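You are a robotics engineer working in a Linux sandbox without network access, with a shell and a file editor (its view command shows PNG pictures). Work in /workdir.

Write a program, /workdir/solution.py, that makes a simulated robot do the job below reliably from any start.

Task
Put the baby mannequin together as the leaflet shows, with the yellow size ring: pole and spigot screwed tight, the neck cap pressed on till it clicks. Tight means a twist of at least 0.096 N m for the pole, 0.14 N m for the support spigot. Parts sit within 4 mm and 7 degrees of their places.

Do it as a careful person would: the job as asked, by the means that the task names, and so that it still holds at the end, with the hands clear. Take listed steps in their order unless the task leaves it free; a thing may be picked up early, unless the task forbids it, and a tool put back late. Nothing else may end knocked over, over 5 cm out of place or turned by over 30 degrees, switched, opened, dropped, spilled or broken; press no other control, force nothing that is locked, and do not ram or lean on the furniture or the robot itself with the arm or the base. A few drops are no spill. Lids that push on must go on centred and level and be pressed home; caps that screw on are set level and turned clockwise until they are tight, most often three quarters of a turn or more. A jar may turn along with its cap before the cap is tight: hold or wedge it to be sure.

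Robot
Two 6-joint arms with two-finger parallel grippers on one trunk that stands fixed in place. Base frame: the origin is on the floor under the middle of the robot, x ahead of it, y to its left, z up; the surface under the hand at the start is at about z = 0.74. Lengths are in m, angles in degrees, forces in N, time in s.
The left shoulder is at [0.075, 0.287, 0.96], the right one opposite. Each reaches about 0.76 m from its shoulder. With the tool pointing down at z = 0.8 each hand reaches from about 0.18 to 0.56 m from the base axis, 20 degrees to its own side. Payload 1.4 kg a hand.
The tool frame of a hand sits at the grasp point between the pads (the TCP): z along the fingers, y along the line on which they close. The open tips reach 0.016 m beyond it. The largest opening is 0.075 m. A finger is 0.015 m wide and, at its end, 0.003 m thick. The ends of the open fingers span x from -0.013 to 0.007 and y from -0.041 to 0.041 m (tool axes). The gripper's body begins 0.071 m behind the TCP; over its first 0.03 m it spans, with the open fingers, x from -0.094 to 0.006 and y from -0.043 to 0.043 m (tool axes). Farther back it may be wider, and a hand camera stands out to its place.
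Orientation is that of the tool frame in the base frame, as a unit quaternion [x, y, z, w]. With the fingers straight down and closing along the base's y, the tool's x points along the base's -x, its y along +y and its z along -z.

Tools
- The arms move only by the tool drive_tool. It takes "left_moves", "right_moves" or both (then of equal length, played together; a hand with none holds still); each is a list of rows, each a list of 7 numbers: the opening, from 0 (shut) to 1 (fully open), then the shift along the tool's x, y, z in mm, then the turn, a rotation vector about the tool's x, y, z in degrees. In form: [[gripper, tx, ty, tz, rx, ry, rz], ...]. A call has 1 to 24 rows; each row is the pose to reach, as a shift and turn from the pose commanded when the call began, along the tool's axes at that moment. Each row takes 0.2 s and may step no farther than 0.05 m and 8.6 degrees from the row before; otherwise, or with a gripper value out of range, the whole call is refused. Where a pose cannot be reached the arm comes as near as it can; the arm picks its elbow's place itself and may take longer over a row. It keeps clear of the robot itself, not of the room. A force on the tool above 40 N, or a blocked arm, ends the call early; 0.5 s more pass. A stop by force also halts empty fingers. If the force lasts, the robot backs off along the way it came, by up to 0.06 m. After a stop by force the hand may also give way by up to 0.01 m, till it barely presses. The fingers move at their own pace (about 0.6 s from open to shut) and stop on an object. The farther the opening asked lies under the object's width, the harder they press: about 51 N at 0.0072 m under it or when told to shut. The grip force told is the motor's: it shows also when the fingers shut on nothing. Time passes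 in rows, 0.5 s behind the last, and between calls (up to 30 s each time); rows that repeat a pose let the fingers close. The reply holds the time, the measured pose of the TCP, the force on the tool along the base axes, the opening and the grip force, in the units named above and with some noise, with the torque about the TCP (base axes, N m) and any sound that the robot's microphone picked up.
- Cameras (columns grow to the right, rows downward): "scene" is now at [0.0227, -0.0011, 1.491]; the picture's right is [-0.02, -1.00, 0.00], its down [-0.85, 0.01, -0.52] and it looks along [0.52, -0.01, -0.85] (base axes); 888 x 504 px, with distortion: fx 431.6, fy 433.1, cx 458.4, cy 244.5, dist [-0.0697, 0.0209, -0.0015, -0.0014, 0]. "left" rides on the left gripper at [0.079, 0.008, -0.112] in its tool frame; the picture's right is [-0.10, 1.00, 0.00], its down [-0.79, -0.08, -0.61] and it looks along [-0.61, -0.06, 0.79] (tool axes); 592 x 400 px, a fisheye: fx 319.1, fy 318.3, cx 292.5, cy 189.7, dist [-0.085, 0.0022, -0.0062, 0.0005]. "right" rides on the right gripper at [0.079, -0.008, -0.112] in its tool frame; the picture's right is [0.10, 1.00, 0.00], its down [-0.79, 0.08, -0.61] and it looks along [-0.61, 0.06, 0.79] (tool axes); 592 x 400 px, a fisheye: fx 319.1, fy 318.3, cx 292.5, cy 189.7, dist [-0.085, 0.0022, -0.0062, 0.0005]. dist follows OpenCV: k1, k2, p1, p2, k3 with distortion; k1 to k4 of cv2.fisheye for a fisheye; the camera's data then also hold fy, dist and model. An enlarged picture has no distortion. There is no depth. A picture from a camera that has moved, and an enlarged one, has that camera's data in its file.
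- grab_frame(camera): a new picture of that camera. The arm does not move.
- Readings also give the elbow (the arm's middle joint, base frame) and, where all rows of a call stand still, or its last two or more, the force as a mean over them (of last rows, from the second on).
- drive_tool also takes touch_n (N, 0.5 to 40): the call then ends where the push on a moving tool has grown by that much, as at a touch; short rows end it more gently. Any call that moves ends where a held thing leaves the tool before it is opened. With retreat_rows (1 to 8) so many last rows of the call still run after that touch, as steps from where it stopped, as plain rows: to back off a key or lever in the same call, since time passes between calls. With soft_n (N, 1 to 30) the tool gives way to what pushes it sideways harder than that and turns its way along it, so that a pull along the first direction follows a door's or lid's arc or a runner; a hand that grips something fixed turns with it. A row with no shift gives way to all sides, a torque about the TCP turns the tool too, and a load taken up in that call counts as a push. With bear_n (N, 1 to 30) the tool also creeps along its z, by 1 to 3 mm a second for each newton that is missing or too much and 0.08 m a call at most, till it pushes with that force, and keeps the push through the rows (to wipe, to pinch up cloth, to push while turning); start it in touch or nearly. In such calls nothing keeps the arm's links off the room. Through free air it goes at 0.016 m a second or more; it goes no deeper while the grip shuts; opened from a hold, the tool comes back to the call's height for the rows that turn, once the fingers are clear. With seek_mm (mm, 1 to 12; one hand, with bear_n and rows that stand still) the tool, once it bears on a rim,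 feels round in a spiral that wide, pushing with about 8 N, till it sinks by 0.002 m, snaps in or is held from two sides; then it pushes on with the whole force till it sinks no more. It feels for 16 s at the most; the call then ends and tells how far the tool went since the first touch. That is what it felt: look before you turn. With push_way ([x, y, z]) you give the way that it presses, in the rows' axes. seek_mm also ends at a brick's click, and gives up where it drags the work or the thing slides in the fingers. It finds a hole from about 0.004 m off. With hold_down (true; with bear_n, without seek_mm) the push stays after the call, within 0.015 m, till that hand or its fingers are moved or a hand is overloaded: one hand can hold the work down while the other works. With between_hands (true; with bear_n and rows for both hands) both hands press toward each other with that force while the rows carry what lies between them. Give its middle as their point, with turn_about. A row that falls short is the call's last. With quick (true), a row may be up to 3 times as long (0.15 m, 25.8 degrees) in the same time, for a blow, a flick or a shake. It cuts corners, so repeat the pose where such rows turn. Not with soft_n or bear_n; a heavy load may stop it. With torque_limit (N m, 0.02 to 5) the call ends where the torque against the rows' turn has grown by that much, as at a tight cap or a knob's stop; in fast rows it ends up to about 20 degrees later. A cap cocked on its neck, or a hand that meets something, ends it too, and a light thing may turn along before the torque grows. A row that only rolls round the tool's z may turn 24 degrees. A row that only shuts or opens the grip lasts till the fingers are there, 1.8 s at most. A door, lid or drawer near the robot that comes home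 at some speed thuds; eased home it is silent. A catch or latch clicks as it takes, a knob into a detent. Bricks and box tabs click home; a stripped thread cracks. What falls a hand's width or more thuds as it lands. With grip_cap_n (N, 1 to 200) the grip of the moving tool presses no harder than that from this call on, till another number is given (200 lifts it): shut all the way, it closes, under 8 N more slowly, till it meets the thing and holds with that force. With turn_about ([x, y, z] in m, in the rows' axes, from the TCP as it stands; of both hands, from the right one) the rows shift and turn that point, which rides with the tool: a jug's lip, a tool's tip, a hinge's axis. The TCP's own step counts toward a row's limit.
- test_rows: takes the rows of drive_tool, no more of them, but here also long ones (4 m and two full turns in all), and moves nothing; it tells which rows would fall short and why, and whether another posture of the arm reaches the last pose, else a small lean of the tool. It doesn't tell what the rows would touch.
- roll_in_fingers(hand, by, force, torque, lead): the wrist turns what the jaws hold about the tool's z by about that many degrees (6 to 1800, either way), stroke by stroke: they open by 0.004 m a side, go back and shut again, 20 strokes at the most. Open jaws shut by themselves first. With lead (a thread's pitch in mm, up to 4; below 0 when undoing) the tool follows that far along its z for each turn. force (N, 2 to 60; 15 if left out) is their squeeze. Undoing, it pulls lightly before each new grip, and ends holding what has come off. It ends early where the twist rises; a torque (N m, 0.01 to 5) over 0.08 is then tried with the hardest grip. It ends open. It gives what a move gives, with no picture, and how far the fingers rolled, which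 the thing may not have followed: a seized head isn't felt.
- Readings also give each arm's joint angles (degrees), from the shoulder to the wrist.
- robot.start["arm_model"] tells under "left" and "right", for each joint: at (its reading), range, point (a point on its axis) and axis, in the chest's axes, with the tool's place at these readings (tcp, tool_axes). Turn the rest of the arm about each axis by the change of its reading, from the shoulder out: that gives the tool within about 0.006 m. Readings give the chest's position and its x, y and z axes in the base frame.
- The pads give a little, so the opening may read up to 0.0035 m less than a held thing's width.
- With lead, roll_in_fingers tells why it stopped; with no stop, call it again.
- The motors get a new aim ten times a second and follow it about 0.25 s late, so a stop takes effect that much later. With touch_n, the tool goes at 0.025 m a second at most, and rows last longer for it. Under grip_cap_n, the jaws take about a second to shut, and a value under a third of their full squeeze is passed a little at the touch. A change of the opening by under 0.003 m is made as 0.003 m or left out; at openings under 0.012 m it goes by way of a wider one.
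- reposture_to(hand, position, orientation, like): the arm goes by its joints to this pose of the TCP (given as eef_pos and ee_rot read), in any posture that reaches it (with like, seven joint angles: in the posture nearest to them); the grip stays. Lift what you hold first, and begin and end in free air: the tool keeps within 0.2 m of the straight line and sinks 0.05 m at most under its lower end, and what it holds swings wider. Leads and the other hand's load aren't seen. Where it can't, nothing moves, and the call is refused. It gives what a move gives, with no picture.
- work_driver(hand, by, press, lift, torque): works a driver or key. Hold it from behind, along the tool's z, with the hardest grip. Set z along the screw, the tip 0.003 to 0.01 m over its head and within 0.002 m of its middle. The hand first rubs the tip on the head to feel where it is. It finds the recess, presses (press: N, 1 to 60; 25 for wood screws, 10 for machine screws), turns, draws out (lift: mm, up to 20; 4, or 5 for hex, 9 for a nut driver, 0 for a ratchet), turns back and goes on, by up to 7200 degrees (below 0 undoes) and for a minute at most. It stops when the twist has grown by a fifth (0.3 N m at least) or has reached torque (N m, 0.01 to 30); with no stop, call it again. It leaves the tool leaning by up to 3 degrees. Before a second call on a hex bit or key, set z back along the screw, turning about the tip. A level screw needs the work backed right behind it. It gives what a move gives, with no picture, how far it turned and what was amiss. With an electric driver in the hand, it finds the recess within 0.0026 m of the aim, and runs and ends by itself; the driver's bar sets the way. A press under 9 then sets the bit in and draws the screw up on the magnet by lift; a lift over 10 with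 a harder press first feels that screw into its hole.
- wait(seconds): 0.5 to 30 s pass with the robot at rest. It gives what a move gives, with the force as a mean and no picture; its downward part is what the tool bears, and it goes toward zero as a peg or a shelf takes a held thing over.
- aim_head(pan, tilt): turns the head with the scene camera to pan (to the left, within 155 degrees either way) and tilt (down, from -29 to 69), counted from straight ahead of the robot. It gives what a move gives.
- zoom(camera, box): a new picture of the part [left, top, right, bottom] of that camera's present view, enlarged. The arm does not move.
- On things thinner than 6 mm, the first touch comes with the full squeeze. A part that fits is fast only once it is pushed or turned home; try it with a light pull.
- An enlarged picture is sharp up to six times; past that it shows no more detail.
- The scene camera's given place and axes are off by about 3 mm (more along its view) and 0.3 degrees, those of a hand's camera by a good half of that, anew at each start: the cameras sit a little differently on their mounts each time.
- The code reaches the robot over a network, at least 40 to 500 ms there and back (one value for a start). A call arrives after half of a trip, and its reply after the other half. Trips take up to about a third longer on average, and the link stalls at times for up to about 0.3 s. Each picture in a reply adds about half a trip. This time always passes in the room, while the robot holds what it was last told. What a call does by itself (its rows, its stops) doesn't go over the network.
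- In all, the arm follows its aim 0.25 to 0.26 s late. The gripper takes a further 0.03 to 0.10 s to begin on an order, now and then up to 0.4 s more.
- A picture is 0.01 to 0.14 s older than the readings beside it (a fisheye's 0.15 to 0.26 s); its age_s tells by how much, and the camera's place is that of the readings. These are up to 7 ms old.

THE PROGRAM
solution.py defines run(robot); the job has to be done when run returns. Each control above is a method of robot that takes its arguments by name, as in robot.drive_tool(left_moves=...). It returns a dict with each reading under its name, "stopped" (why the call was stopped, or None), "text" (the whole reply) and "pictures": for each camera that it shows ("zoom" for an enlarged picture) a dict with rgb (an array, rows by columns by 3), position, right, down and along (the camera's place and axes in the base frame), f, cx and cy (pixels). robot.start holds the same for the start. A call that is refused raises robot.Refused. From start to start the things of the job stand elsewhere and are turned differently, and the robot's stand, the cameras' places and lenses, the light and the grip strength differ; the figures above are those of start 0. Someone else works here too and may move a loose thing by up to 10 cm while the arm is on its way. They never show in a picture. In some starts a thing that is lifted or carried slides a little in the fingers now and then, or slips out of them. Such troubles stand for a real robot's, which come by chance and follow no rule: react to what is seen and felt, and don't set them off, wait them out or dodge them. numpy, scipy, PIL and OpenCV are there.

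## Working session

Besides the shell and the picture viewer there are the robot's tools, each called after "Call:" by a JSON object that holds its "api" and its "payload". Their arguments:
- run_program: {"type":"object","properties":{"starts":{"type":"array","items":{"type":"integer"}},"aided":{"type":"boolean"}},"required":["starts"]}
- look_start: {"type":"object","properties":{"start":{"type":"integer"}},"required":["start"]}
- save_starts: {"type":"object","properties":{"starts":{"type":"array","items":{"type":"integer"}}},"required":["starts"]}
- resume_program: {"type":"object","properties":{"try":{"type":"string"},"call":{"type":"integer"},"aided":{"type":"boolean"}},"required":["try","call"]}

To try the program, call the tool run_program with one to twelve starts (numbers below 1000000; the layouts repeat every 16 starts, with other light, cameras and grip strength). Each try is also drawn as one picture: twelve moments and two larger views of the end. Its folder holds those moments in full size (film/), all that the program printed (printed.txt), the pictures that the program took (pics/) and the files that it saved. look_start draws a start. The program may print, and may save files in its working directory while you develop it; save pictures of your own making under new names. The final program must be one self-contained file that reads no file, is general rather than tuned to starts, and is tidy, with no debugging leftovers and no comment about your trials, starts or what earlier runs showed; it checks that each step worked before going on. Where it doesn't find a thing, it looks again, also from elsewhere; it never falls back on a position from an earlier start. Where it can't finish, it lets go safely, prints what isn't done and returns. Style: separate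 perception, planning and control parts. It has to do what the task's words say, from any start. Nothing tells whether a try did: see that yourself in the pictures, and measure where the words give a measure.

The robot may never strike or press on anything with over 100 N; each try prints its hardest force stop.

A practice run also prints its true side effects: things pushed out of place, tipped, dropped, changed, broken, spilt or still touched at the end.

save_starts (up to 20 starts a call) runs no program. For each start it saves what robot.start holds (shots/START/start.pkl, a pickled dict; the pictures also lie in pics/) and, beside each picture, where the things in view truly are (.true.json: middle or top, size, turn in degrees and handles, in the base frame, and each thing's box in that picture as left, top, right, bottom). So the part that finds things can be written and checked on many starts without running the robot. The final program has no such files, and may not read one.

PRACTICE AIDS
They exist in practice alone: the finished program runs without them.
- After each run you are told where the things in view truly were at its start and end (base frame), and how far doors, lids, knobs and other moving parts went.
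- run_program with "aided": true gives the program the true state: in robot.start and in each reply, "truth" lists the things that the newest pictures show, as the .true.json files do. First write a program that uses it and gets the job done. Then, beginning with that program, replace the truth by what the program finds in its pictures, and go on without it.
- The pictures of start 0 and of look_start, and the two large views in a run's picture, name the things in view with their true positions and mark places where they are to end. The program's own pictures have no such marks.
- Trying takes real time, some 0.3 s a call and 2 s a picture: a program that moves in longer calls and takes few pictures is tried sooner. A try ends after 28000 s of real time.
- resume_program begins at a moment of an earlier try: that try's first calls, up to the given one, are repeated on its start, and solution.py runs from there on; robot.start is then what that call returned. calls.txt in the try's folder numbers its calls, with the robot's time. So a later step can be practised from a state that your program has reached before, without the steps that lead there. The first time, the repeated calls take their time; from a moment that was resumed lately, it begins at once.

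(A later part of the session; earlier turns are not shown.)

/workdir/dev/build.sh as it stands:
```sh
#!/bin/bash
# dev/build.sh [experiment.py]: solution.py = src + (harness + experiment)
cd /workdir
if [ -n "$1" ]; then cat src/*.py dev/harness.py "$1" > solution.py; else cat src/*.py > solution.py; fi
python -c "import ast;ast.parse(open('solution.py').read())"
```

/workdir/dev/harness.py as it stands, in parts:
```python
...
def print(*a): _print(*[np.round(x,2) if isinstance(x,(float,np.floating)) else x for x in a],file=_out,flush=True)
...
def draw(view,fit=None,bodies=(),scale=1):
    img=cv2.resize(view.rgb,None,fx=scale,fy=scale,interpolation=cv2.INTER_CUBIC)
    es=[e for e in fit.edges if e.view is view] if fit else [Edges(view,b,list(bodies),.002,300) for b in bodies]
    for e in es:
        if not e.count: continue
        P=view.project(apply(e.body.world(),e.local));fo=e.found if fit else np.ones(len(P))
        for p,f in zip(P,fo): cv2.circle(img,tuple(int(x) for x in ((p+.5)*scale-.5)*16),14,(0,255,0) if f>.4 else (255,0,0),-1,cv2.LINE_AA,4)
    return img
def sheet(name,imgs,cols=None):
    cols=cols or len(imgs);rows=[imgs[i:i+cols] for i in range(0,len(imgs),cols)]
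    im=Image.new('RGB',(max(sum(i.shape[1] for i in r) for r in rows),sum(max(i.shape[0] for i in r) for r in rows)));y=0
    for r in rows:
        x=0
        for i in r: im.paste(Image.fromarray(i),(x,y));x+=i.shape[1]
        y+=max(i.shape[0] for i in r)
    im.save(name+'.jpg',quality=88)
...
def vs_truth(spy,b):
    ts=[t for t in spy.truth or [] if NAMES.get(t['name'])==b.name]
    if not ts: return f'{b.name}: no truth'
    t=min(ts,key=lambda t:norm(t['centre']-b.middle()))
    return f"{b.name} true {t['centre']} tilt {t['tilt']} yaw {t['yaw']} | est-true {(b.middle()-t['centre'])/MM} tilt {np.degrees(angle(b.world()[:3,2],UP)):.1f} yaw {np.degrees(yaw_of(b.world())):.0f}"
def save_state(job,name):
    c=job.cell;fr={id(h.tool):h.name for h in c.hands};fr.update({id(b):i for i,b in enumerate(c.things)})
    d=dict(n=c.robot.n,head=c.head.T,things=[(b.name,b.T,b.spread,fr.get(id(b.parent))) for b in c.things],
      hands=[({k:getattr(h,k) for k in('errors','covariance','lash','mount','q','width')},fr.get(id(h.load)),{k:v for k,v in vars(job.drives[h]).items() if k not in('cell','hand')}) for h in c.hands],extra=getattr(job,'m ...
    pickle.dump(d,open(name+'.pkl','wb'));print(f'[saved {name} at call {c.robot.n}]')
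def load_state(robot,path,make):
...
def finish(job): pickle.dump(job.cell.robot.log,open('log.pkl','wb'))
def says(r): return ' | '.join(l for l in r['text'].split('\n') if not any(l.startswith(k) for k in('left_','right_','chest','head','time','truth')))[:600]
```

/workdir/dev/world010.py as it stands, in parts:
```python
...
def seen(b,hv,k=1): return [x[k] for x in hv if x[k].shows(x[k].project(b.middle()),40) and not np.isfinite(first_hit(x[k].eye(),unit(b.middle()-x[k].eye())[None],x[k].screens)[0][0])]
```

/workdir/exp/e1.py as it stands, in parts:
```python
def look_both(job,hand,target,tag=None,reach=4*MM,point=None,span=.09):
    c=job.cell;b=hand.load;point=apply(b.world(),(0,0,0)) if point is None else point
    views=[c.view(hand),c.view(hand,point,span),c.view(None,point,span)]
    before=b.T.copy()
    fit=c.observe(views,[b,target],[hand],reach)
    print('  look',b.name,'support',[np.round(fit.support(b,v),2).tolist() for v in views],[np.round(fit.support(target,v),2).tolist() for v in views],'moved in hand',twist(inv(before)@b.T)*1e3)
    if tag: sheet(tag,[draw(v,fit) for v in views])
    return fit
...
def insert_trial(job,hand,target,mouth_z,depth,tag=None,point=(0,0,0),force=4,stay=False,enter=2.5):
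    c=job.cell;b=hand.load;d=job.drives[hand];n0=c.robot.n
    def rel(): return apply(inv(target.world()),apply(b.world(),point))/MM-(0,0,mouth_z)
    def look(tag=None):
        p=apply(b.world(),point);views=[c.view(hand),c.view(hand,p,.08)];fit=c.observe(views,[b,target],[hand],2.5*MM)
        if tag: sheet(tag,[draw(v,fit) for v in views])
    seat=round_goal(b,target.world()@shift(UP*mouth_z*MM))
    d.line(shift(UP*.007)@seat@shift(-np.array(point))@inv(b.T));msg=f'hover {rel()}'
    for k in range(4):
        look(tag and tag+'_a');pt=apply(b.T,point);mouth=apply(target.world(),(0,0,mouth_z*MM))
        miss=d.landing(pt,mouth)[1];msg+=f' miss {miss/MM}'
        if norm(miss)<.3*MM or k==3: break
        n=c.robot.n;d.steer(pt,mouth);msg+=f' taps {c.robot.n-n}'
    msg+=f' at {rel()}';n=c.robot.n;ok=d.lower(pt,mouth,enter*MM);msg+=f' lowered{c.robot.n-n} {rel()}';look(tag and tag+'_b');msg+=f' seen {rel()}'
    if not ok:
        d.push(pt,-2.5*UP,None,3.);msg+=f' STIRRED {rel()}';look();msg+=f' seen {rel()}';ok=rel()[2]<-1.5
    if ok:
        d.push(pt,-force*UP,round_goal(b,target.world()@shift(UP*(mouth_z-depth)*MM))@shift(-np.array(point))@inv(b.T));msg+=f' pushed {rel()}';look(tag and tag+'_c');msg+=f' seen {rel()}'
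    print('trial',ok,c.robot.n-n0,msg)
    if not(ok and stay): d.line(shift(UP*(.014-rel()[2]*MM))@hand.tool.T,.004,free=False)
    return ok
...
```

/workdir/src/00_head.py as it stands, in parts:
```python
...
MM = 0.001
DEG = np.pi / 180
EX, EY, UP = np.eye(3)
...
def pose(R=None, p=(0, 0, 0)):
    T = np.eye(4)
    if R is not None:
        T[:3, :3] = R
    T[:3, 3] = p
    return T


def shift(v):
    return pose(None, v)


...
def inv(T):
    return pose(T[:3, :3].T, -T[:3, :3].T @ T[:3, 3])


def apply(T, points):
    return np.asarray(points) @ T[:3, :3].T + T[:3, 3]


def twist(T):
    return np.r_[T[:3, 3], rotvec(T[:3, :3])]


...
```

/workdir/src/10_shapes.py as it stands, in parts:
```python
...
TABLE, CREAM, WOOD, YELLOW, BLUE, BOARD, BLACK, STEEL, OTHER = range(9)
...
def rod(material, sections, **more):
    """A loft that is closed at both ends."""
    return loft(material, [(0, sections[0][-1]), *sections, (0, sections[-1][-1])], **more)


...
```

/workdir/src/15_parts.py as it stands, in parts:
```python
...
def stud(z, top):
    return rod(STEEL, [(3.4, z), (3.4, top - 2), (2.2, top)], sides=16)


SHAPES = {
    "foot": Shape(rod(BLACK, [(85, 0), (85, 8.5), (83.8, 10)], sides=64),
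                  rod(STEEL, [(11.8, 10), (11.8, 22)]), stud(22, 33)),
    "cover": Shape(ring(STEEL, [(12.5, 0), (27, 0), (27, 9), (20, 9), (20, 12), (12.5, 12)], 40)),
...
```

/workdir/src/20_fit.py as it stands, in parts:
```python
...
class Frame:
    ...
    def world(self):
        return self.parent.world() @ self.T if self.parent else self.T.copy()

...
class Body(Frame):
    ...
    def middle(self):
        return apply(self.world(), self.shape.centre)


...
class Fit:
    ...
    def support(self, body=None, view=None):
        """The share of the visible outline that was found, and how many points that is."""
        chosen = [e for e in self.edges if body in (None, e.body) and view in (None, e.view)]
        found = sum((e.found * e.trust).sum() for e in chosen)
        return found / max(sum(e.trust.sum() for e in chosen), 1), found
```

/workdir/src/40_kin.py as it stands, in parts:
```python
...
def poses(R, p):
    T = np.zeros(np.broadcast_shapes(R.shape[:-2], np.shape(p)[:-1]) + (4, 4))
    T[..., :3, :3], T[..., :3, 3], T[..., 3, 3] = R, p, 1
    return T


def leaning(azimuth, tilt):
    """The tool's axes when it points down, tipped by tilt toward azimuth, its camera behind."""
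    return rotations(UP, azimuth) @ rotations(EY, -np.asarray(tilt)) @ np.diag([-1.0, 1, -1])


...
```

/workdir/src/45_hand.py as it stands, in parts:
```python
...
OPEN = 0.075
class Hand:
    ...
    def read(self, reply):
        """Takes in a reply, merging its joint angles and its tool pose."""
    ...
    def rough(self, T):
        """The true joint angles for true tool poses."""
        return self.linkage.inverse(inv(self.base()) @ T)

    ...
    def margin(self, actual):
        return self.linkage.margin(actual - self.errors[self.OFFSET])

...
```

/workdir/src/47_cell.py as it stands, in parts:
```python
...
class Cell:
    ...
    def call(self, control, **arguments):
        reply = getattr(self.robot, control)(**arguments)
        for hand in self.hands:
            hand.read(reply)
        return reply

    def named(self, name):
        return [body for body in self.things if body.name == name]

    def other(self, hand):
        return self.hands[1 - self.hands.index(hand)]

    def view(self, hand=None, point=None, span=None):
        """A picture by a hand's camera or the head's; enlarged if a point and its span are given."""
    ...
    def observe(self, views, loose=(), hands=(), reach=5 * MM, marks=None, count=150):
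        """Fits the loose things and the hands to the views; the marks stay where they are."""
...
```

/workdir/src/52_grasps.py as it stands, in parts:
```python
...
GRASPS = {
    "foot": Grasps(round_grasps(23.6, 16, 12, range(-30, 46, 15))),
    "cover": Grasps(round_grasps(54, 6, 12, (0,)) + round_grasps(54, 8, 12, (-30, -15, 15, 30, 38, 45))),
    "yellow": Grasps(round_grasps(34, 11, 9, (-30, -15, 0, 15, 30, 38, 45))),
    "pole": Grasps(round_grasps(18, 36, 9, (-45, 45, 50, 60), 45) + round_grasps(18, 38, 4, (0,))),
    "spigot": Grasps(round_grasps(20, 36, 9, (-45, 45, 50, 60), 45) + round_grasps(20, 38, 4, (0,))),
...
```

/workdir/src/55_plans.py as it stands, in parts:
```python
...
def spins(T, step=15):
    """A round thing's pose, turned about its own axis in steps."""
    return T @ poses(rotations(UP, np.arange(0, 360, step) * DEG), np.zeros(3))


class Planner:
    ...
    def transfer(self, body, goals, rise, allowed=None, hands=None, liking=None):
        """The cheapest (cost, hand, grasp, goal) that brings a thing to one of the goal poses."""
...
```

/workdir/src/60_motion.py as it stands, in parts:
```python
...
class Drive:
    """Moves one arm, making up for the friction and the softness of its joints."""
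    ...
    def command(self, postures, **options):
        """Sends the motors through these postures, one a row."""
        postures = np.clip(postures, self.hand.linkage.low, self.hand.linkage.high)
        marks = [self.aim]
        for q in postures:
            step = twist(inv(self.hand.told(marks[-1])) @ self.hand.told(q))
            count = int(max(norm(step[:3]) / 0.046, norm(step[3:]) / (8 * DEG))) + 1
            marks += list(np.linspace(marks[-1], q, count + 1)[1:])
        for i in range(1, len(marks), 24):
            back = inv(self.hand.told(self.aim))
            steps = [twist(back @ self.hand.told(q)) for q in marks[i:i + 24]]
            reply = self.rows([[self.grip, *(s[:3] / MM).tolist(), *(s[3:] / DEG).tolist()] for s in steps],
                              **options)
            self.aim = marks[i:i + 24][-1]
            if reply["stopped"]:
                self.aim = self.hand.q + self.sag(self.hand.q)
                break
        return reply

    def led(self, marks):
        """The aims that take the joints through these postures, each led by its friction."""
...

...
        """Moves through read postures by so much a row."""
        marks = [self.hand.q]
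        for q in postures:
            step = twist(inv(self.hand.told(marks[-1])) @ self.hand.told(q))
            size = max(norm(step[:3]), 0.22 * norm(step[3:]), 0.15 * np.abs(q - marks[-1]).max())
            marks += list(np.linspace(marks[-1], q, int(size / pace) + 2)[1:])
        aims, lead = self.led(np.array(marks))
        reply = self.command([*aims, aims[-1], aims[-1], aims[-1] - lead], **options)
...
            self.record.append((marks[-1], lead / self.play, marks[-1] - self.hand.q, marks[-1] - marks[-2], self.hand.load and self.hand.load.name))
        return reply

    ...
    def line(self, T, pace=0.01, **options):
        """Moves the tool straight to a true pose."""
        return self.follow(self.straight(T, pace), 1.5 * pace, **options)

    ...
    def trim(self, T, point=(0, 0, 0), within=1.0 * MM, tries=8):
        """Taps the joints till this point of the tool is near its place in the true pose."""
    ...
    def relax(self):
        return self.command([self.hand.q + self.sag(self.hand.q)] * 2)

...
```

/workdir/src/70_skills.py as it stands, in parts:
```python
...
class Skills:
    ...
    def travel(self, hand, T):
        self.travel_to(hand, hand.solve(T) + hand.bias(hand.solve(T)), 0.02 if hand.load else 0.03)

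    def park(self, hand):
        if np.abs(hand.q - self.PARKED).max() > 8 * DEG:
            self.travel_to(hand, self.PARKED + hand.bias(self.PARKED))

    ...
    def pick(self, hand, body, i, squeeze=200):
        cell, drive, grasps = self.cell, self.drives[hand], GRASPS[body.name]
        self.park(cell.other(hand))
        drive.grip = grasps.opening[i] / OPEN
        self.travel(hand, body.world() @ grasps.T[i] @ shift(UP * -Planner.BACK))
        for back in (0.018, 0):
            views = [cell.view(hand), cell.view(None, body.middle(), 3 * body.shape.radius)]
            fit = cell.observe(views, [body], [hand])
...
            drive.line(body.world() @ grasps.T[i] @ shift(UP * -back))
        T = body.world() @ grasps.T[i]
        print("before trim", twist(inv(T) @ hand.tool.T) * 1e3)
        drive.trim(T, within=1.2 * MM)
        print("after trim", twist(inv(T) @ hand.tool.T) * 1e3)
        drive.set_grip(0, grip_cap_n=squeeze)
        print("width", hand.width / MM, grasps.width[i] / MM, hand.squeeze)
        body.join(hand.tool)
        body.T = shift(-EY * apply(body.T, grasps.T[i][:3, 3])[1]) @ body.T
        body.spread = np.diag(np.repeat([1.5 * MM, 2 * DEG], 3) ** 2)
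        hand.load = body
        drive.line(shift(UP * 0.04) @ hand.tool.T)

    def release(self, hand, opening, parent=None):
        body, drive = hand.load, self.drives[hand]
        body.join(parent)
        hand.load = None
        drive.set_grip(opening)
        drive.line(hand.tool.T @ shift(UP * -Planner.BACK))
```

```bash
cd /workdir && cat $(ls -d runs/* | tail -1)/out.txt
```

```text
drift [0. 0. 0. 0. 0. 0.] aim-q [-0.14 -0.78  0.23 -0.62 -0.61  0.69]
sync [-0.01  0.02  0.03  0.03  0.04 -0.04] 55.8 56.8 
drift [0. 0. 0. 0. 0. 0.] aim-q [-0.37 -0.71  0.13 -0.25 -0.63  0.86]
sync [ 0.09 -0.01  0.06 -0.02  0.14 -0.01] 56.8 57.7 
plan 1.08 right 163 4.42
pick look (np.float64(0.6703311005362687), np.float64(188.3630392506915)) (np.float64(0.7520485212453113), np.float64(573.8130217101725))
pick look (np.float64(0.6801704592496789), np.float64(192.1481547380343)) (np.float64(0.7510663307119579), np.float64(545.6496892622374))
before trim [-2.22 -0.97 -0.33 -2.99  0.75  0.38]
after trim [ 0.39  0.19 -0.21 -6.68  4.14 -0.93]
width 49.0 54.0 50.6
cover true [0.491, -0.161, 0.778] tilt 1 yaw -60.0 | est-true [-0.35 -0.33 -0.39] tilt 0.9 yaw -68
  look cover support [[0.57, 78.73], [0.66, 96.09], [0.0, 0.0]] [[0.85, 78.91], [0.66, 14.47], [0.47, 8.5]] moved in hand [-0.11  0.4   0.55 -1.31  4.35  2.36]
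trial True 17 hover [ 0.89 -1.58 10.94] miss [0.89 2.92] taps 5 miss [-0.29 -0.02] at [ 5.3  -2.86 13.13] lowered2 [-1.04  0.33 -2.73] seen [-0.81  0.28 -1.85] pushed [ 0.61  0.76 -9.89] seen [ 0.24  0.18 -8.82]
trial True 21 hover [-0.44  0.14  2.15] miss [0.91 0.6 ] taps 3 miss [-0.25  0.21] taps 3 miss [-0.25  0.11] at [ 0.55 -0.57  1.43] lowered3 [-0.35  0.07 -4.22] seen [-0.64  0.1  -4.66] pushed [  0.83  -0.14 -10.  ] seen [ 0.44 -0.37 -9.01]
trial False 32 hover [ 0.58 -0.91  5.78] miss [0.34 1.24] taps 7 miss [ 0.17 -0.52] taps 2 miss [-0.41  0.98] taps 6 miss [ 0.44 -0.53] at [ 2.17 -0.36  4.03] lowered3 [2.54 0.56 2.37] seen [2.32 0.24 2.74] STIRRED [2.19 0.23 2.51] seen [ 1.97 -0.15  2.75]
trial True 20 hover [ 0.23 -1.19  3.47] miss [0.24 1.  ] taps 7 miss [-0.07  0.05] at [ 0.95 -0.58  2.29] lowered3 [-0.51  0.53 -4.02] seen [-0.7   0.35 -4.09] pushed [ 0.98  0.25 -9.65] seen [ 0.33 -0.61 -8.76]
trial True 41 hover [-0.    0.03  3.95] miss [1.43 0.26] taps 4 miss [0.05 0.43] taps 10 miss [ 0.09 -0.54] taps 7 miss [0.03 0.14] at [ 1.72 -0.93  4.37] lowered3 [-0.16  0.44 -2.13] seen [-0.48  0.35 -2.16] STIRRED [-0.24  0.14 -8.25] seen [-0.08  0.01 -8.45] pushed [  0.    -0.02 -10.18] seen [-0.04 -0.06 -9.03]
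trial False 21 hover [-2.54  0.6   3.99] miss [2.58 3.06] taps 2 miss [-0.4   0.59] taps 1 miss [ 0.98 -1.04] taps 1 miss [-0.71  0.82] at [ 0.88 -1.62  3.67] lowered3 [ 0.99 -1.29  2.76] seen [ 0.76 -1.68  3.06] STIRRED [ 0.68 -2.    3.27] seen [ 0.52 -2.08  3.25]
trial True 20 hover [ 1.07 -1.76  5.95] miss [0.34 1.29] taps 3 miss [-0.37 -0.03] taps 2 miss [ 0.03 -0.02] at [ 2.07 -1.01  4.84] lowered3 [-0.49  0.78 -4.62] seen [-0.64  0.42 -4.57] pushed [ 1.09 -0.05 -9.5 ] seen [ 0.68 -0.37 -8.85]
rec [ 1.  1. -1. -1. -1.  1.] [-0.05 -0.    0.1   0.46  0.11  0.35] [ 3.7  2.4 -0.7 -1.7 -0.9  4.8] None
rec [ 1.   1.   1.  -1.   0.1  1. ] [ 0.27  0.22 -0.67  0.24  0.07  0.2 ] [ 0.3  1.1  0.2 -1.1  0.   0.5] None
rec [ 1.   1.   1.  -1.   0.3  1. ] [ 0.31  0.26 -0.62  0.47  0.02  0.26] [ 0.5  1.1  0.1 -1.4  0.   0.5] None
rec [-0.  -1.  -1.   1.  -0.2 -0. ] [ 0.13 -0.58 -0.81  0.32  0.01  0.02] [-0.  -0.9 -0.4  1.3  0.  -0. ] cover
rec [ 1.  1. -1.  1.  1. -1.] [ 0.11  0.43 -0.08 -0.58 -0.19 -0.04] [ 1.1  1.1 -0.8  1.6  0.  -1.9] cover
rec [ 1.   1.  -0.7 -1.  -1.   1. ] [ 0.08  0.56 -0.11  0.2   0.1   0.05] [ 0.1  1.2 -0.1 -1.1 -0.1  0.1] cover
rec [-0.2 -1.  -1.   1.   0.  -0.2] [-0.09 -1.07 -0.09  0.22 -0.43 -0.08] [-0.  -0.4 -0.2  0.6  0.  -0. ] cover
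rec [-0.7 -1.   1.  -1.  -1.  -0.7] [-0.08 -0.78  0.1   0.26 -0.15 -0.07] [-0.1 -0.8  0.6 -1.3 -0.3 -0.1] cover
rec [-0.2 -1.  -1.   1.   0.  -0.2] [ 0.01 -0.91 -0.33  0.21 -0.36  0.07] [-0.  -0.4 -0.2  0.6  0.  -0. ] cover
rec [ 0.1 -1.  -1.  -1.  -0.4  0.1] [ 0.15 -0.24  0.08  0.28 -0.03  0.05] [ 0.  -0.2 -0.3 -0.4 -0.1  0. ] cover
rec [-0.1 -1.  -1.   1.   0.  -0.1] [ 0.14 -0.97 -0.07 -0.16 -0.15 -0.03] [-0.  -0.4 -0.2  0.6  0.  -0. ] cover
rec [ 1. -1.  1. -1.  1.  1.] [ 0.1  -0.6   0.18  0.32  0.16  0.1 ] [ 0.2 -0.5  0.8 -1.5  0.6  0.3] cover
rec [-0.3 -1.  -1.   1.   0.  -0.3] [ 0.08 -0.96  0.07 -0.03 -0.18  0.13] [-0.  -0.4 -0.2  0.6  0.  -0. ] cover
rec [-0.3 -1.   1.  -1.  -1.  -0.4] [-0.02 -0.52  0.04  0.26  0.07 -0.04] [-0.  -0.4  0.2 -0.8 -0.5 -0.1] cover
rec [-0.3 -1.  -1.   1.   0.  -0.3] [ 0.06 -1.18  0.28 -0.32 -0.36 -0.09] [-0.  -0.4 -0.2  0.6  0.  -0. ] cover
rec [-0.4 -1.   1.  -1.  -1.  -0.4] [-0.05 -0.34 -0.32  0.05 -0.26 -0.01] [-0.1 -0.4  0.4 -1.3 -0.4 -0.1] cover
rec [-0.1 -1.  -1.   1.   0.  -0.1] [ 0.11 -0.96  0.56 -0.75 -0.17  0.02] [-0.  -0.4 -0.2  0.6  0.  -0. ] cover
rec [ 0.6 -1.   1.  -1.  -1.   0.6] [ 0.07 -0.49  0.5  -0.01 -0.08  0.08] [ 0.1 -0.4  0.8 -1.4 -0.7  0.1] cover
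cover true [0.409, 0.008, 0.756] tilt 0 yaw 164.0 | est-true [-0.22 -1.55  1.64] tilt 0.8 yaw 155
foot true [0.409, 0.007, 0.756] tilt 0 yaw 81.0 | est-true [-1.08  0.03 -0.  ] tilt 0.5 yaw 81
[saved cover_done at call 242]
```

```bash
cd /workdir && export OMP_NUM_THREADS=1 OPENBLAS_NUM_THREADS=1 && python - <<'E'
s=open('src/15_parts.py').read()
s=s.replace('''rod(BLACK, [(85, 0), (85, 8.1), (84.1, 9)], sides=64),
                  rod(STEEL, [(11.8, 9), (11.8, 20)]), stud(20, 33))''','''rod(BLACK, [(85, 0), (85, 8.5), (83.8, 10)], sides=64),
                  rod(STEEL, [(11.8, 10), (11.8, 22)]), stud(22, 33))''')
open('src/15_parts.py','w').write(s)
s=open('src/60_motion.py').read()
a=s.index('        if not reply["stopped"]:\n            self.record');b=s.index("        return reply\n\n    def straight")
s=s[:a]+'''        if not reply["stopped"] and free:
            miss = np.clip(marks[-1] - self.hand.q, -0.8 * DEG, 0.8 * DEG)
            self.play = np.clip(self.play + 0.3 * miss * lead / self.play, 0.5 * self.PLAY, 1.7 * self.PLAY)
            self.record.append((marks[-1], lead / self.play, marks[-1] - self.hand.q, marks[-1] - marks[-2], self.hand.load and self.hand.load.name))
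'''+s[b:]
s=s.replace("def follow(self, postures, pace=0.03, **options):","def follow(self, postures, pace=0.03, free=True, **options):")
open('src/60_motion.py','w').write(s)
s=open('src/70_skills.py').read()
s=s.replace('print("pick look", fit.support(body), fit.support())','print("pick look", np.round(fit.support(body), 2), np.round(fit.support(), 2))')
open('src/70_skills.py','w').write(s)
s=open('exp/e1.py').read()
s=s.replace("@hand.tool.T,.004)","@hand.tool.T,.004,free=False)")
open('exp/e1.py','w').write(s)
E
cat exp/e1.py > /tmp/e.py; cat >> /tmp/e.py <<'E'
def run(robot):
    job=load_state(robot,'/workdir/runs/016_start0/cover_done.pkl',Skills);c=job.cell
    try:
        foot=c.named('foot')[0];b=c.named('pole')[0];cov=c.named('cover')[0];cov.T=shift(UP*10*MM)
        seat=foot.world()@shift(UP*33*MM)
        t=time.time();cost,hand,i,goal=job.planner.transfer(b,spins(seat),0.04);print('plan',cost,hand.name,i,time.time()-t,'tool z at goal',(goal@GRASPS['pole'].T[i])[:3,2])
        job.pick(hand,b,i);print(vs_truth(c.robot,b))
        job.travel(hand,shift(UP*.03)@goal@inv(b.T));look_both(job,hand,foot,'p0');print(vs_truth(c.robot,b));save_state(job,'pole_over')
        for k in range(5):
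            ok=insert_trial(job,hand,foot,33,5,'p1',stay=k>=2,enter=1.8)
            if ok and k>=2: break
        print(vs_truth(c.robot,b));print(job.drives[hand].play/DEG);save_state(job,'pole_in')
        job.drives[hand].relax();job.release(hand,.04,foot);job.park(hand);v=c.view(None,b.middle(),.12);sheet('p2',[draw(v,None,[b,foot])]);print(vs_truth(c.robot,b));print(vs_truth(c.robot,foot))
        save_state(job,'pole_on')
    finally: finish(job)
E
dev/build.sh /tmp/e.py; tail -3 runs/016_start0/calls.txt
```

```text
240 286.0 s drive_tool
241 290.9 s drive_tool
242 291.0 s grab_frame
```

Call:
{"api": "resume_program", "payload": {"try": "016_start0", "call": 242, "aided": true}}

```text
start 0: the program ran to its end; ended at 411 s after 98 calls; force stops 0; side effects: none; picture: runs/017_start0/film.png
truly, at the start (base frame, m): mannequin foot middle [0.409, 0.007, 0.756], turned 81.0 degrees; cover ring middle [0.497, -0.16, 0.746], turned -68.0 degrees; yellow size ring middle [0.408, -0.484, 0.749], turned 152.0 degrees; hip piece middle [0.462, 0.229, 0.807], turned -91.0 degrees; waist piece middle [0.61, 0.21, 0.787], turned 86.0 degrees; chest piece middle [0.45, 0.413, 0.809], turned 167.0 degrees; neck piece middle [0.362, -0.368, 0.761], turned 148.0 degrees; mannequin arm middle [0.601, -0.433, 0.763], turned 52.0 degrees; mannequin arm middle [0.546, 0.045, 0.762], turned -38.0 degrees; pole middle [0.419, -0.164, 0.749], turned -9.0 degrees; support spigot middle [0.61, -0.113, 0.752], turned 59.0 degrees; neck cap middle [0.511, -0.36, 0.753], turned -85.0 degrees; peg board middle [0.36, -0.222, 0.752], turned -83.0 degrees; blue size ring middle [0.472, -0.29, 0.749], turned -90.0 degrees; arm holder middle [0.63,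 -0.234, 0.817], turned -88.0 degrees
truly, at the end (base frame, m): mannequin foot middle [0.406, 0.007, 0.756], turned 80.0 degrees; cover ring middle [0.407, 0.007, 0.756], turned 163.0 degrees; yellow size ring middle [0.408, -0.484, 0.749], turned 152.0 degrees; hip piece middle [0.462, 0.229, 0.807], turned -91.0 degrees; waist piece middle [0.61, 0.21, 0.787], turned 86.0 degrees; chest piece middle [0.45, 0.413, 0.809], turned 167.0 degrees; neck piece middle [0.362, -0.368, 0.761], turned 148.0 degrees; mannequin arm middle [0.601, -0.433, 0.763], turned 52.0 degrees; mannequin arm middle [0.546, 0.045, 0.762], turned -38.0 degrees; pole middle [0.406, 0.007, 0.8], turned -21.0 degrees; support spigot middle [0.61, -0.113, 0.752], turned 59.0 degrees; neck cap middle [0.511, -0.36, 0.753], turned -85.0 degrees; peg board middle [0.36, -0.222, 0.752], turned -83.0 degrees; blue size ring middle [0.472, -0.29, 0.749], turned -90.0 degrees
```

```bash
cd /workdir && cat $(ls -d runs/* | tail -1)/out.txt
```

```text
plan 0.84 right 7 0.16 tool z at goal [ 0.87  0.1  -0.49]
pick look [ 0.69 39.99] [  0.72 206.78]
pick look [ 0.71 38.06] [  0.71 185.76]
before trim [  0.76   3.19  -2.61  -5.38  12.8  -10.07]
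after trim [  0.73   2.79  -2.22  -4.74  14.58 -10.11]
width 17.3 18.0 51.0
pole true [0.415, -0.164, 0.781] tilt 90 yaw -9.0 | est-true [ 0.01  0.09 -0.24] tilt 91.3 yaw -14
  look pole support [[0.8, 22.67], [0.81, 14.57], [0.0, 0.0]] [[0.62, 37.47], [0.48, 18.64], [0.8, 16.77]] moved in hand [ 0.81  0.29 -0.64 -4.37  0.03 -0.59]
pole true [0.408, 0.007, 0.829] tilt 1 yaw -20.0 | est-true [-0.29 -0.71 -0.33] tilt 0.2 yaw -9
[saved pole_over at call 264]
trial False 26 hover [-2.11  0.47  5.07] miss [2.38 3.7 ] taps 10 miss [ 0.3  -0.69] taps 1 miss [ 0.17 -0.11] at [ 2.57 -0.97  6.54] lowered3 [ 0.    0.79 -1.6 ] seen [ 0.3   0.68 -0.33] STIRRED [ 1.06  1.61 -0.71] seen [ 0.66  0.84 -0.21]
trial True 17 hover [-2.61  1.13  5.17] miss [0.29 3.74] taps 1 miss [ 0.03 -0.14] at [ 2.19 -0.97  5.12] lowered3 [-0.11  0.39 -0.68] seen [-0.67  2.69 -0.76] STIRRED [-0.89  1.94 -5.74] seen [-1.    1.36 -5.77] pushed [-0.09  1.31 -6.31] seen [-0.68  0.34 -5.82]
trial True 26 hover [-0.44 -0.16  5.2 ] miss [1.5  1.18] taps 6 miss [ 0.58 -0.6 ] taps 5 miss [ 0.23 -0.13] at [ 2.27 -0.71  5.6 ] lowered3 [-1.47  2.33 -6.54] seen [-1.16  1.93 -5.89] pushed [-0.82  2.65 -6.33] seen [-0.94  2.15 -6.11]
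pole true [0.406, 0.007, 0.8] tilt 0 yaw -21.0 | est-true [-0.65 -0.46 -0.81] tilt 1.0 yaw -8
[0.54 1.57 1.07 1.66 1.21 1.01]
[saved pole_in at call 335]
pole true [0.406, 0.007, 0.8] tilt 0 yaw -21.0 | est-true [ 0.19 -0.48  0.13] tilt 0.8 yaw -8
foot true [0.406, 0.007, 0.756] tilt 0 yaw 80.0 | est-true [ 1.07 -0.04 -0.2 ] tilt 0.3 yaw 81
[saved pole_on at call 340]
```

```bash
cd /workdir && rm -f /tmp/a.png; python dev/mont.py /tmp/a.png 2 0.7 runs/017_start0/p1_a.jpg runs/017_start0/p2.jpg; cat dev/mont.py | head -20; python - <<'E'
import pickle
L=pickle.load(open('/workdir/runs/017_start0/log.pkl','rb'))
for n,k,a,r in L:
    if r.get('truth') and n in (340,): print(r['truth'])
    if 'sound' in r.get('text','') or 'click' in r.get('text',''): print(n,r['text'][-200:])
E
```

```text
#!/usr/bin/env python3
"mont.py out cols scale [crop=l,t,r,b] files..."
import sys
from PIL import Image, ImageDraw
out,cols,sc=sys.argv[1],int(sys.argv[2]),float(sys.argv[3]);fs=sys.argv[4:]
crop=None
if fs[0].startswith('crop='): crop=[int(x) for x in fs[0][5:].split(',')];fs=fs[1:]
ims=[Image.open(f).convert('RGB') for f in fs]
if crop: ims=[i.crop(crop) for i in ims]
ims=[i.resize((int(i.width*sc),int(i.height*sc)),Image.LANCZOS) for i in ims]
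W=max(i.width for i in ims);H=max(i.height for i in ims)
im=Image.new('RGB',(W*cols,H*((len(ims)+cols-1)//cols)))
for k,(i,f) in enumerate(zip(ims,fs)):
    ImageDraw.Draw(i).text((3,3),f.split('/')[-1][:-4],fill=(255,0,255))
    im.paste(i,((k%cols)*W,(k//cols)*H))
im.save(out)
[{'name': 'mannequin foot', 'centre': [0.406, 0.007, 0.756], 'size': [0.17, 0.17, 0.033], 'yaw': 80.0, 'tilt': 0, 'foot_top_z': [0.74, 0.773]}, {'name': 'cover ring', 'centre': [0.407, 0.007, 0.756], 'size': [0.054, 0.054, 0.012], 'yaw': 163.0, 'tilt': 0, 'foot_top_z': [0.75, 0.762]}, {'name': 'yellow size ring', 'centre': [0.408, -0.484, 0.749], 'size': [0.034, 0.034, 0.018], 'yaw': 152.0, 'tilt': 0, 'foot_top_z': [0.74, 0.758]}, {'name': 'hip piece', 'centre': [0.462, 0.229, 0.807], 'size': [0.156, 0.118, 0.134], 'yaw': -91.0, 'tilt': 0, 'foot_top_z': [0.74, 0.874]}, {'name': 'waist piece', 'centre': [0.61, 0.21, 0.787], 'size': [0.15, 0.12, 0.094], 'yaw': 86.0, 'tilt': 0, 'foot_top_z': [0.74, 0.834]}, {'name': 'chest piece', 'centre': [0.45, 0.413, 0.809], 'size': [0.166, 0.114, 0.137], 'yaw': 167.0, 'tilt': 0, 'foot_top_z': [0.74, 0.877]}, {'name': 'neck piece', 'centre': [0.362, -0.368, 0.761], 'size': [0.054, 0.054, 0.043], 'yaw': 148.0, 'tilt': 0, 'foot_top_z': [0.74, 0.783]}, {'name': 'mannequin arm', 'centre': [0.601, -0.433, 0.763], 'size': [0.078, 0.05, 0.144], 'yaw': 52.0, 'tilt': 99, 'foot_top_z': [0.707, 0.82]}, {'name': 'mannequin arm', 'centre': [0.546, 0.045, 0.762], 'size': [0.078, 0.05, 0.144], 'yaw': -38.0, 'tilt': 67, 'foot_top_z': [0.698, 0.826]}, {'name': 'pole', 'centre': [0.406, 0.007, 0.8], 'size': [0.018, 0.018, 0.066], 'yaw': -21.0, 'tilt': 0, 'foot_top_z': [0.767, 0.833]}, {'name': 'support spigot', 'centre': [0.61, -0.113, 0.752], 'size': [0.027, 0.027, 0.054], 'yaw':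 59.0, 'tilt': 95, 'foot_top_z': [0.732, 0.771]}, {'name': 'neck cap', 'centre': [0.511, -0.36, 0.753], 'size': [0.055, 0.055, 0.027], 'yaw': -85.0, 'tilt': 0, 'foot_top_z': [0.74, 0.767]}, {'name': 'peg board', 'centre': [0.36, -0.222, 0.752], 'size': [0.14, 0.06, 0.024], 'yaw': -83.0, 'tilt': 0, 'foot_top_z': [0.74, 0.764]}, {'name': 'blue size ring', 'centre': [0.472, -0.29, 0.749], 'size': [0.034, 0.034, 0.018], 'yaw': -90.0, 'tilt': 0, 'foot_top_z': [0.74, 0.758]}]
```

View /tmp/a.png

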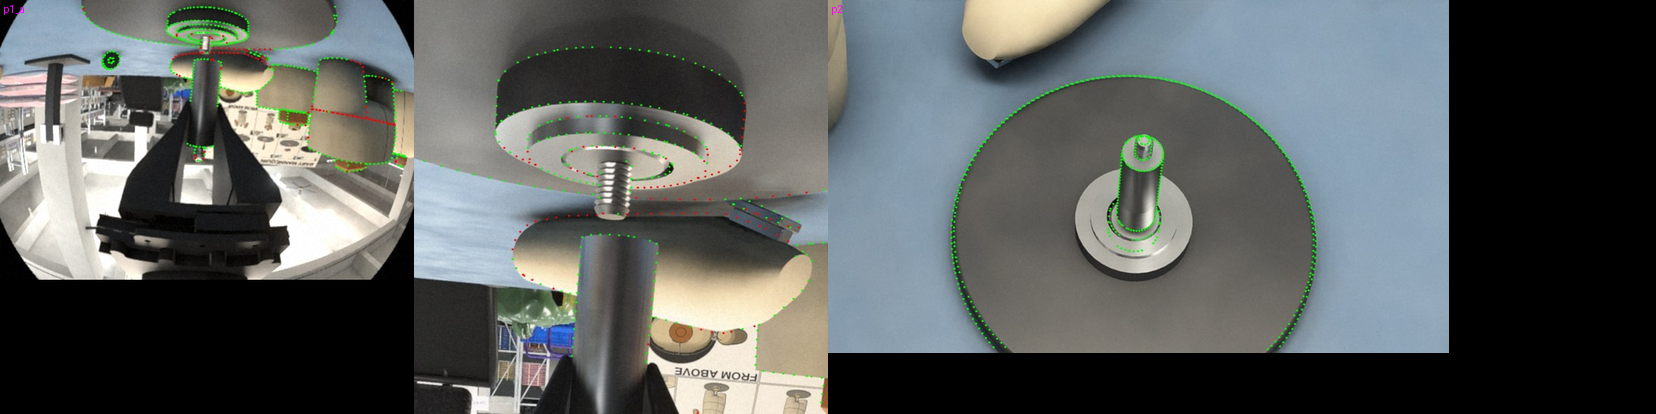

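```bash
cd /workdir && export OMP_NUM_THREADS=1 OPENBLAS_NUM_THREADS=1
cat >> exp/e1.py <<'E'
def take_from_above(job,b,z,opening=.04,hand=None):
    c=job.cell;best=(np.inf,)
    for h in [hand] if hand else c.hands:
        az=np.arange(-180,180,10)*DEG;T=poses(leaning(az,0*az),apply(b.world(),(0,0,z*MM)));m=h.margin(h.rough(T));m2=np.min([np.roll(m,k) for k in range(-6,7)],0)
        k=np.argmax(m2);print(h.name,'margins',np.round(m/DEG).astype(int),'best az',az[k]/DEG)
        if -m2[k]<best[0]: best=(-m2[k],h,az[k])
    _,hand,az=best;d=job.drives[hand];job.park(c.other(hand));d.grip=opening/OPEN
    goal=lambda back: pose(leaning(az,0),apply(b.world(),(0,0,z*MM+back)))
    job.travel(hand,goal(.055));foot=c.named('foot')[0]
    for back in (.03,0):
        views=[c.view(hand),c.view(hand,b.middle(),.1)];fit=c.observe(views,[foot],[hand],4*MM,marks=c.things);d.line(goal(back))
    print('before trim',twist(inv(goal(0))@hand.tool.T)*1e3);d.trim(goal(0),within=.8*MM);print('after',twist(inv(goal(0))@hand.tool.T)*1e3)
    return hand
def truths(c,*names):
    c.robot.grab_frame(camera='right');c.robot.grab_frame(camera='scene')
    for n in names:
        t=c.robot.seen.get(n);print('   ',n,t and (t['centre'],t['yaw'],t['tilt']))
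E
cat exp/e1.py > /tmp/e.py; cat >> /tmp/e.py <<'E'
def run(robot):
    job=load_state(robot,'/workdir/runs/017_start0/pole_on.pkl',Skills);c=job.cell
    try:
        foot=c.named('foot')[0];b=c.named('pole')[0];b.T=shift(UP*27*MM)
        hand=take_from_above(job,b,42);d=job.drives[hand];truths(c,'foot','pole');save_state(job,'pole_axial')
        for by in (180,360,1800):
            r=c.call('roll_in_fingers',hand=hand.name,by=by,force=15,torque=0.16,lead=1.5);print(r['time'],says(r),r['stopped'],hand.q/DEG,hand.tool.T[:3,3]/MM,hand.width);truths(c,'foot','pole')
            print([k for k in r if not k.startswith(('left_','right_'))])
    finally: finish(job)
E
dev/build.sh /tmp/e.py
```

```text
(no output)
```

Call:
{"api": "resume_program", "payload": {"try": "017_start0", "call": 340, "aided": true}}

```text
start 0: the program ran to its end; ended at 442 s after 26 calls; force stops 0; side effects: none; picture: runs/018_start0/film.png
truly, at the start (base frame, m): mannequin foot middle [0.409, 0.007, 0.756], turned 81.0 degrees; cover ring middle [0.497, -0.16, 0.746], turned -68.0 degrees; yellow size ring middle [0.408, -0.484, 0.749], turned 152.0 degrees; hip piece middle [0.462, 0.229, 0.807], turned -91.0 degrees; waist piece middle [0.61, 0.21, 0.787], turned 86.0 degrees; chest piece middle [0.45, 0.413, 0.809], turned 167.0 degrees; neck piece middle [0.362, -0.368, 0.761], turned 148.0 degrees; mannequin arm middle [0.601, -0.433, 0.763], turned 52.0 degrees; mannequin arm middle [0.546, 0.045, 0.762], turned -38.0 degrees; pole middle [0.419, -0.164, 0.749], turned -9.0 degrees; support spigot middle [0.61, -0.113, 0.752], turned 59.0 degrees; neck cap middle [0.511, -0.36, 0.753], turned -85.0 degrees; peg board middle [0.36, -0.222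, 0.752], turned -83.0 degrees; blue size ring middle [0.472, -0.29, 0.749], turned -90.0 degrees; arm holder middle [0.63, -0.234, 0.817], turned -88.0 degrees
truly, at the end (base frame, m): mannequin foot middle [0.409, 0.007, 0.756], turned 81.0 degrees; cover ring middle [0.409, 0.008, 0.756], turned 164.0 degrees; yellow size ring middle [0.408, -0.484, 0.749], turned 152.0 degrees; hip piece middle [0.462, 0.229, 0.807], turned -91.0 degrees; waist piece middle [0.61, 0.21, 0.787], turned 86.0 degrees; chest piece middle [0.45, 0.413, 0.809], turned 167.0 degrees; neck piece middle [0.362, -0.368, 0.761], turned 148.0 degrees; mannequin arm middle [0.601, -0.433, 0.763], turned 52.0 degrees; mannequin arm middle [0.546, 0.045, 0.762], turned -38.0 degrees; pole middle [0.456, 0.036, 0.763], turned -65.0 degrees; support spigot middle [0.61, -0.113, 0.752], turned 59.0 degrees; neck cap middle [0.511, -0.36, 0.753], turned -85.0 degrees; peg board middle [0.36, -0.222, 0.752], turned -83.0 degrees; blue size ring middle [0.472, -0.29, 0.749], turned -90.0 degrees; arm holder middle [0.63, -0.234, 0.817], turned -88.0 degrees
```

```bash
cd /workdir && cat $(ls -d runs/* | tail -1)/out.txt
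```

```text
left margins [-19  -8   3  13  23  26  25  23  22  20  19  18  17  16  16  17  17  18  19  20  22  24  25  27  24  14   4  -7 -18 -28 -39 -50 -62 -51 -40 -29] best az -80.0
right margins [-17 -28 -39 -50 -61 -52 -41 -30 -19  -8   2  13  23  26  25  23  22  20  19  17  16  16  15  16  16  17  18  19  21  22  24  26  24  14   4  -6] best az 0.0
before trim [ 0.9  -3.7  -0.5   2.25 10.34  4.61]
after [-0.97  0.99  0.85  1.93 -1.57 -1.43]
    foot ([0.409, 0.007, 0.756], 81.0, 0)
    pole ([0.456, 0.036, 0.763], -65.0, 100)
[saved pole_axial at call 357]
435.6 fingers rolled: 0.0 | strokes: 0 | stopped: the jaws are shut, and hold nothing the jaws are shut, and hold nothing [ 44.61  57.23  58.62  62.19  91.49 -37.89] [410.59   6.51 807.9 ] 0.0
    foot ([0.409, 0.007, 0.756], 81.0, 0)
    pole ([0.456, 0.036, 0.763], -65.0, 100)
['stopped', 'text', 'time', 'chest position', 'chest axes', 'head pan, tilt', 'fingers rolled', 'strokes', 'truth', 'pictures']
438.4 fingers rolled: 0.0 | strokes: 0 | stopped: the jaws are shut, and hold nothing the jaws are shut, and hold nothing [ 44.61  57.2   58.67  62.16  91.49 -37.89] [410.46   6.63 807.78] 0.0
    foot ([0.409, 0.007, 0.756], 81.0, 0)
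    pole ([0.456, 0.036, 0.763], -65.0, 100)
['stopped', 'text', 'time', 'chest position', 'chest axes', 'head pan, tilt', 'fingers rolled', 'strokes', 'truth', 'pictures']
441.1 fingers rolled: 0.0 | strokes: 0 | stopped: the jaws are shut, and hold nothing the jaws are shut, and hold nothing [ 44.61  57.21  58.67  62.15  91.49 -37.89] [410.46   6.63 807.74] 0.0
    foot ([0.409, 0.007, 0.756], 81.0, 0)
    pole ([0.456, 0.036, 0.763], -65.0, 100)
['stopped', 'text', 'time', 'chest position', 'chest axes', 'head pan, tilt', 'fingers rolled', 'strokes', 'truth', 'pictures']
```

```bash
cd /workdir && ls runs/018_start0 runs/018_start0/pics runs/018_start0/film | head -70; sed -n '240,246p;336,345p' runs/018_start0/calls.txt; echo; sed -n '240,246p;336,345p' runs/017_start0/calls.txt; python - <<'E'
import pickle
L=pickle.load(open('/workdir/runs/018_start0/log.pkl','rb'))
for n,k,a,r in L[:12]:
    print(n,k,[(t['name'],t['centre'],t['tilt']) for t in r.get('truth',[]) if t['name'] in('pole','mannequin foot')])
E
```

```text
runs/018_start0:
calls.txt
film
film.png
log.pkl
out.txt
pics
pole_axial.pkl
printed.txt
solution.py
start.pkl

runs/018_start0/film:
00_291s.png
01_307s.png
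02_325s.png
03_343s.png
04_362s.png
05_381s.png
06_423s.png
07_431s.png
08_436s.png
09_439s.png
10_441s.png
11_442s.png

runs/018_start0/pics:
383_zoom.json
383_zoom.png
385_left.json
385_left.png
386_zoom.json
386_zoom.png
388_left.json
388_left.png
389_zoom.json
389_zoom.png
400_right.json
400_right.png
401_scene.json
401_scene.png
403_right.json
403_right.png
404_scene.json
404_scene.png
406_right.json
406_right.png
407_scene.json
407_scene.png
409_right.json
409_right.png
410_scene.json
410_scene.png
240 286.0 s drive_tool
241 290.9 s drive_tool
242 291.0 s grab_frame
243 296.8 s drive_tool
244 297.0 s grab_frame
245 297.3 s zoom
246 299.7 s drive_tool
336 401.5 s drive_tool
337 402.6 s drive_tool
338 404.9 s drive_tool
339 410.5 s drive_tool
340 410.7 s zoom
341 416.4 s drive_tool
342 416.5 s grab_frame
343 416.8 s zoom
344 418.9 s drive_tool
345 419.1 s grab_frame

240 286.0 s drive_tool
241 290.9 s drive_tool
242 291.0 s grab_frame
243 296.8 s drive_tool
244 297.0 s grab_frame
245 297.3 s zoom
246 299.7 s drive_tool
336 401.7 s drive_tool
337 402.8 s drive_tool
338 405.1 s drive_tool
339 410.7 s drive_tool
340 410.9 s zoom
341 drive_tool [('mannequin foot', [0.409, 0.007, 0.756], 0), ('pole', [0.456, 0.036, 0.763], 100)]
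342 grab_frame [('mannequin foot', [0.409, 0.007, 0.756], 0), ('pole', [0.456, 0.036, 0.763], 100)]
343 zoom [('mannequin foot', [0.409, 0.007, 0.756], 0), ('pole', [0.456, 0.036, 0.763], 100)]
344 drive_tool [('mannequin foot', [0.409, 0.007, 0.756], 0), ('pole', [0.456, 0.036, 0.763], 100)]
345 grab_frame [('mannequin foot', [0.409, 0.007, 0.756], 0), ('pole', [0.456, 0.036, 0.763], 100)]
346 zoom [('mannequin foot', [0.409, 0.007, 0.756], 0), ('pole', [0.456, 0.036, 0.763], 100)]
347 drive_tool [('mannequin foot', [0.409, 0.007, 0.756], 0), ('pole', [0.456, 0.036, 0.763], 100)]
348 drive_tool [('mannequin foot', [0.409, 0.007, 0.756], 0), ('pole', [0.456, 0.036, 0.763], 100)]
349 drive_tool [('mannequin foot', [0.409, 0.007, 0.756], 0), ('pole', [0.456, 0.036, 0.763], 100)]
350 drive_tool [('mannequin foot', [0.409, 0.007, 0.756], 0), ('pole', [0.456, 0.036, 0.763], 100)]
351 drive_tool [('mannequin foot', [0.409, 0.007, 0.756], 0), ('pole', [0.456, 0.036, 0.763], 100)]
352 drive_tool [('mannequin foot', [0.409, 0.007, 0.756], 0), ('pole', [0.456, 0.036, 0.763], 100)]
```

```bash
cd /workdir && export OMP_NUM_THREADS=1 OPENBLAS_NUM_THREADS=1
cat exp/e1.py > /tmp/e.py; cat >> /tmp/e.py <<'E'
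def run(robot):
    job=load_state(robot,'/workdir/runs/016_start0/cover_done.pkl',Skills);c=job.cell
    try:
        foot=c.named('foot')[0];b=c.named('pole')[0];cov=c.named('cover')[0];cov.T=shift(UP*10*MM)
        seat=foot.world()@shift(UP*33*MM)
        cost,hand,i,goal=job.planner.transfer(b,spins(seat),0.04)
        job.pick(hand,b,i)
        job.travel(hand,shift(UP*.03)@goal@inv(b.T));look_both(job,hand,foot)
        for k in range(5):
            if insert_trial(job,hand,foot,33,5,stay=True,enter=2.5): break
        job.drives[hand].relax();job.release(hand,.04,foot);b.T=shift(UP*27*MM)
        hand=take_from_above(job,b,42);d=job.drives[hand];truths(c,'foot','pole');save_state(job,'pole_axial')
        for by in (180,360,1800,360):
            r=c.call('roll_in_fingers',hand=hand.name,by=by,force=15,torque=0.16,lead=1.5);print(r['time'],says(r),r['stopped'],hand.q/DEG,hand.tool.T[:3,3]/MM,hand.width);truths(c,'foot','pole')
    finally: finish(job)
E
dev/build.sh /tmp/e.py
```

```text
(no output)
```

Call:
{"api": "resume_program", "payload": {"try": "016_start0", "call": 242, "aided": true}}

```text
start 0: the program ran to its end; ended at 697 s after 123 calls; force stops 0; side effects: none; picture: runs/019_start0/film.png
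truly, at the start (base frame, m): mannequin foot middle [0.409, 0.007, 0.756], turned 81.0 degrees; cover ring middle [0.497, -0.16, 0.746], turned -68.0 degrees; yellow size ring middle [0.408, -0.484, 0.749], turned 152.0 degrees; hip piece middle [0.462, 0.229, 0.807], turned -91.0 degrees; waist piece middle [0.61, 0.21, 0.787], turned 86.0 degrees; chest piece middle [0.45, 0.413, 0.809], turned 167.0 degrees; neck piece middle [0.362, -0.368, 0.761], turned 148.0 degrees; mannequin arm middle [0.601, -0.433, 0.763], turned 52.0 degrees; mannequin arm middle [0.546, 0.045, 0.762], turned -38.0 degrees; pole middle [0.419, -0.164, 0.749], turned -9.0 degrees; support spigot middle [0.61, -0.113, 0.752], turned 59.0 degrees; neck cap middle [0.511, -0.36, 0.753], turned -85.0 degrees; peg board middle [0.36, -0.222, 0.752], turned -83.0 degrees; blue size ring middle [0.472, -0.29, 0.749], turned -90.0 degrees; arm holder middle [0.63, -0.234, 0.817], turned -88.0 degrees
truly, at the end (base frame, m): mannequin foot middle [0.41, 0.005, 0.756], turned 77.0 degrees; cover ring middle [0.411, 0.005, 0.756], turned 115.0 degrees; yellow size ring middle [0.408, -0.484, 0.749], turned 152.0 degrees; hip piece middle [0.462, 0.229, 0.807], turned -91.0 degrees; waist piece middle [0.61, 0.21, 0.787], turned 86.0 degrees; chest piece middle [0.45, 0.413, 0.809], turned 167.0 degrees; neck piece middle [0.362, -0.368, 0.761], turned 148.0 degrees; mannequin arm middle [0.601, -0.433, 0.763], turned 52.0 degrees; mannequin arm middle [0.546, 0.045, 0.762], turned -38.0 degrees; pole middle [0.41, 0.005, 0.8], turned -153.0 degrees; support spigot middle [0.61, -0.113, 0.752], turned 59.0 degrees; neck cap middle [0.511, -0.36, 0.753], turned -85.0 degrees; peg board middle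 [0.36, -0.222, 0.752], turned -83.0 degrees; blue size ring middle [0.472, -0.29, 0.749], turned -90.0 degrees; arm holder middle [0.63, -0.234, 0.817], turned -88.0 degrees
```

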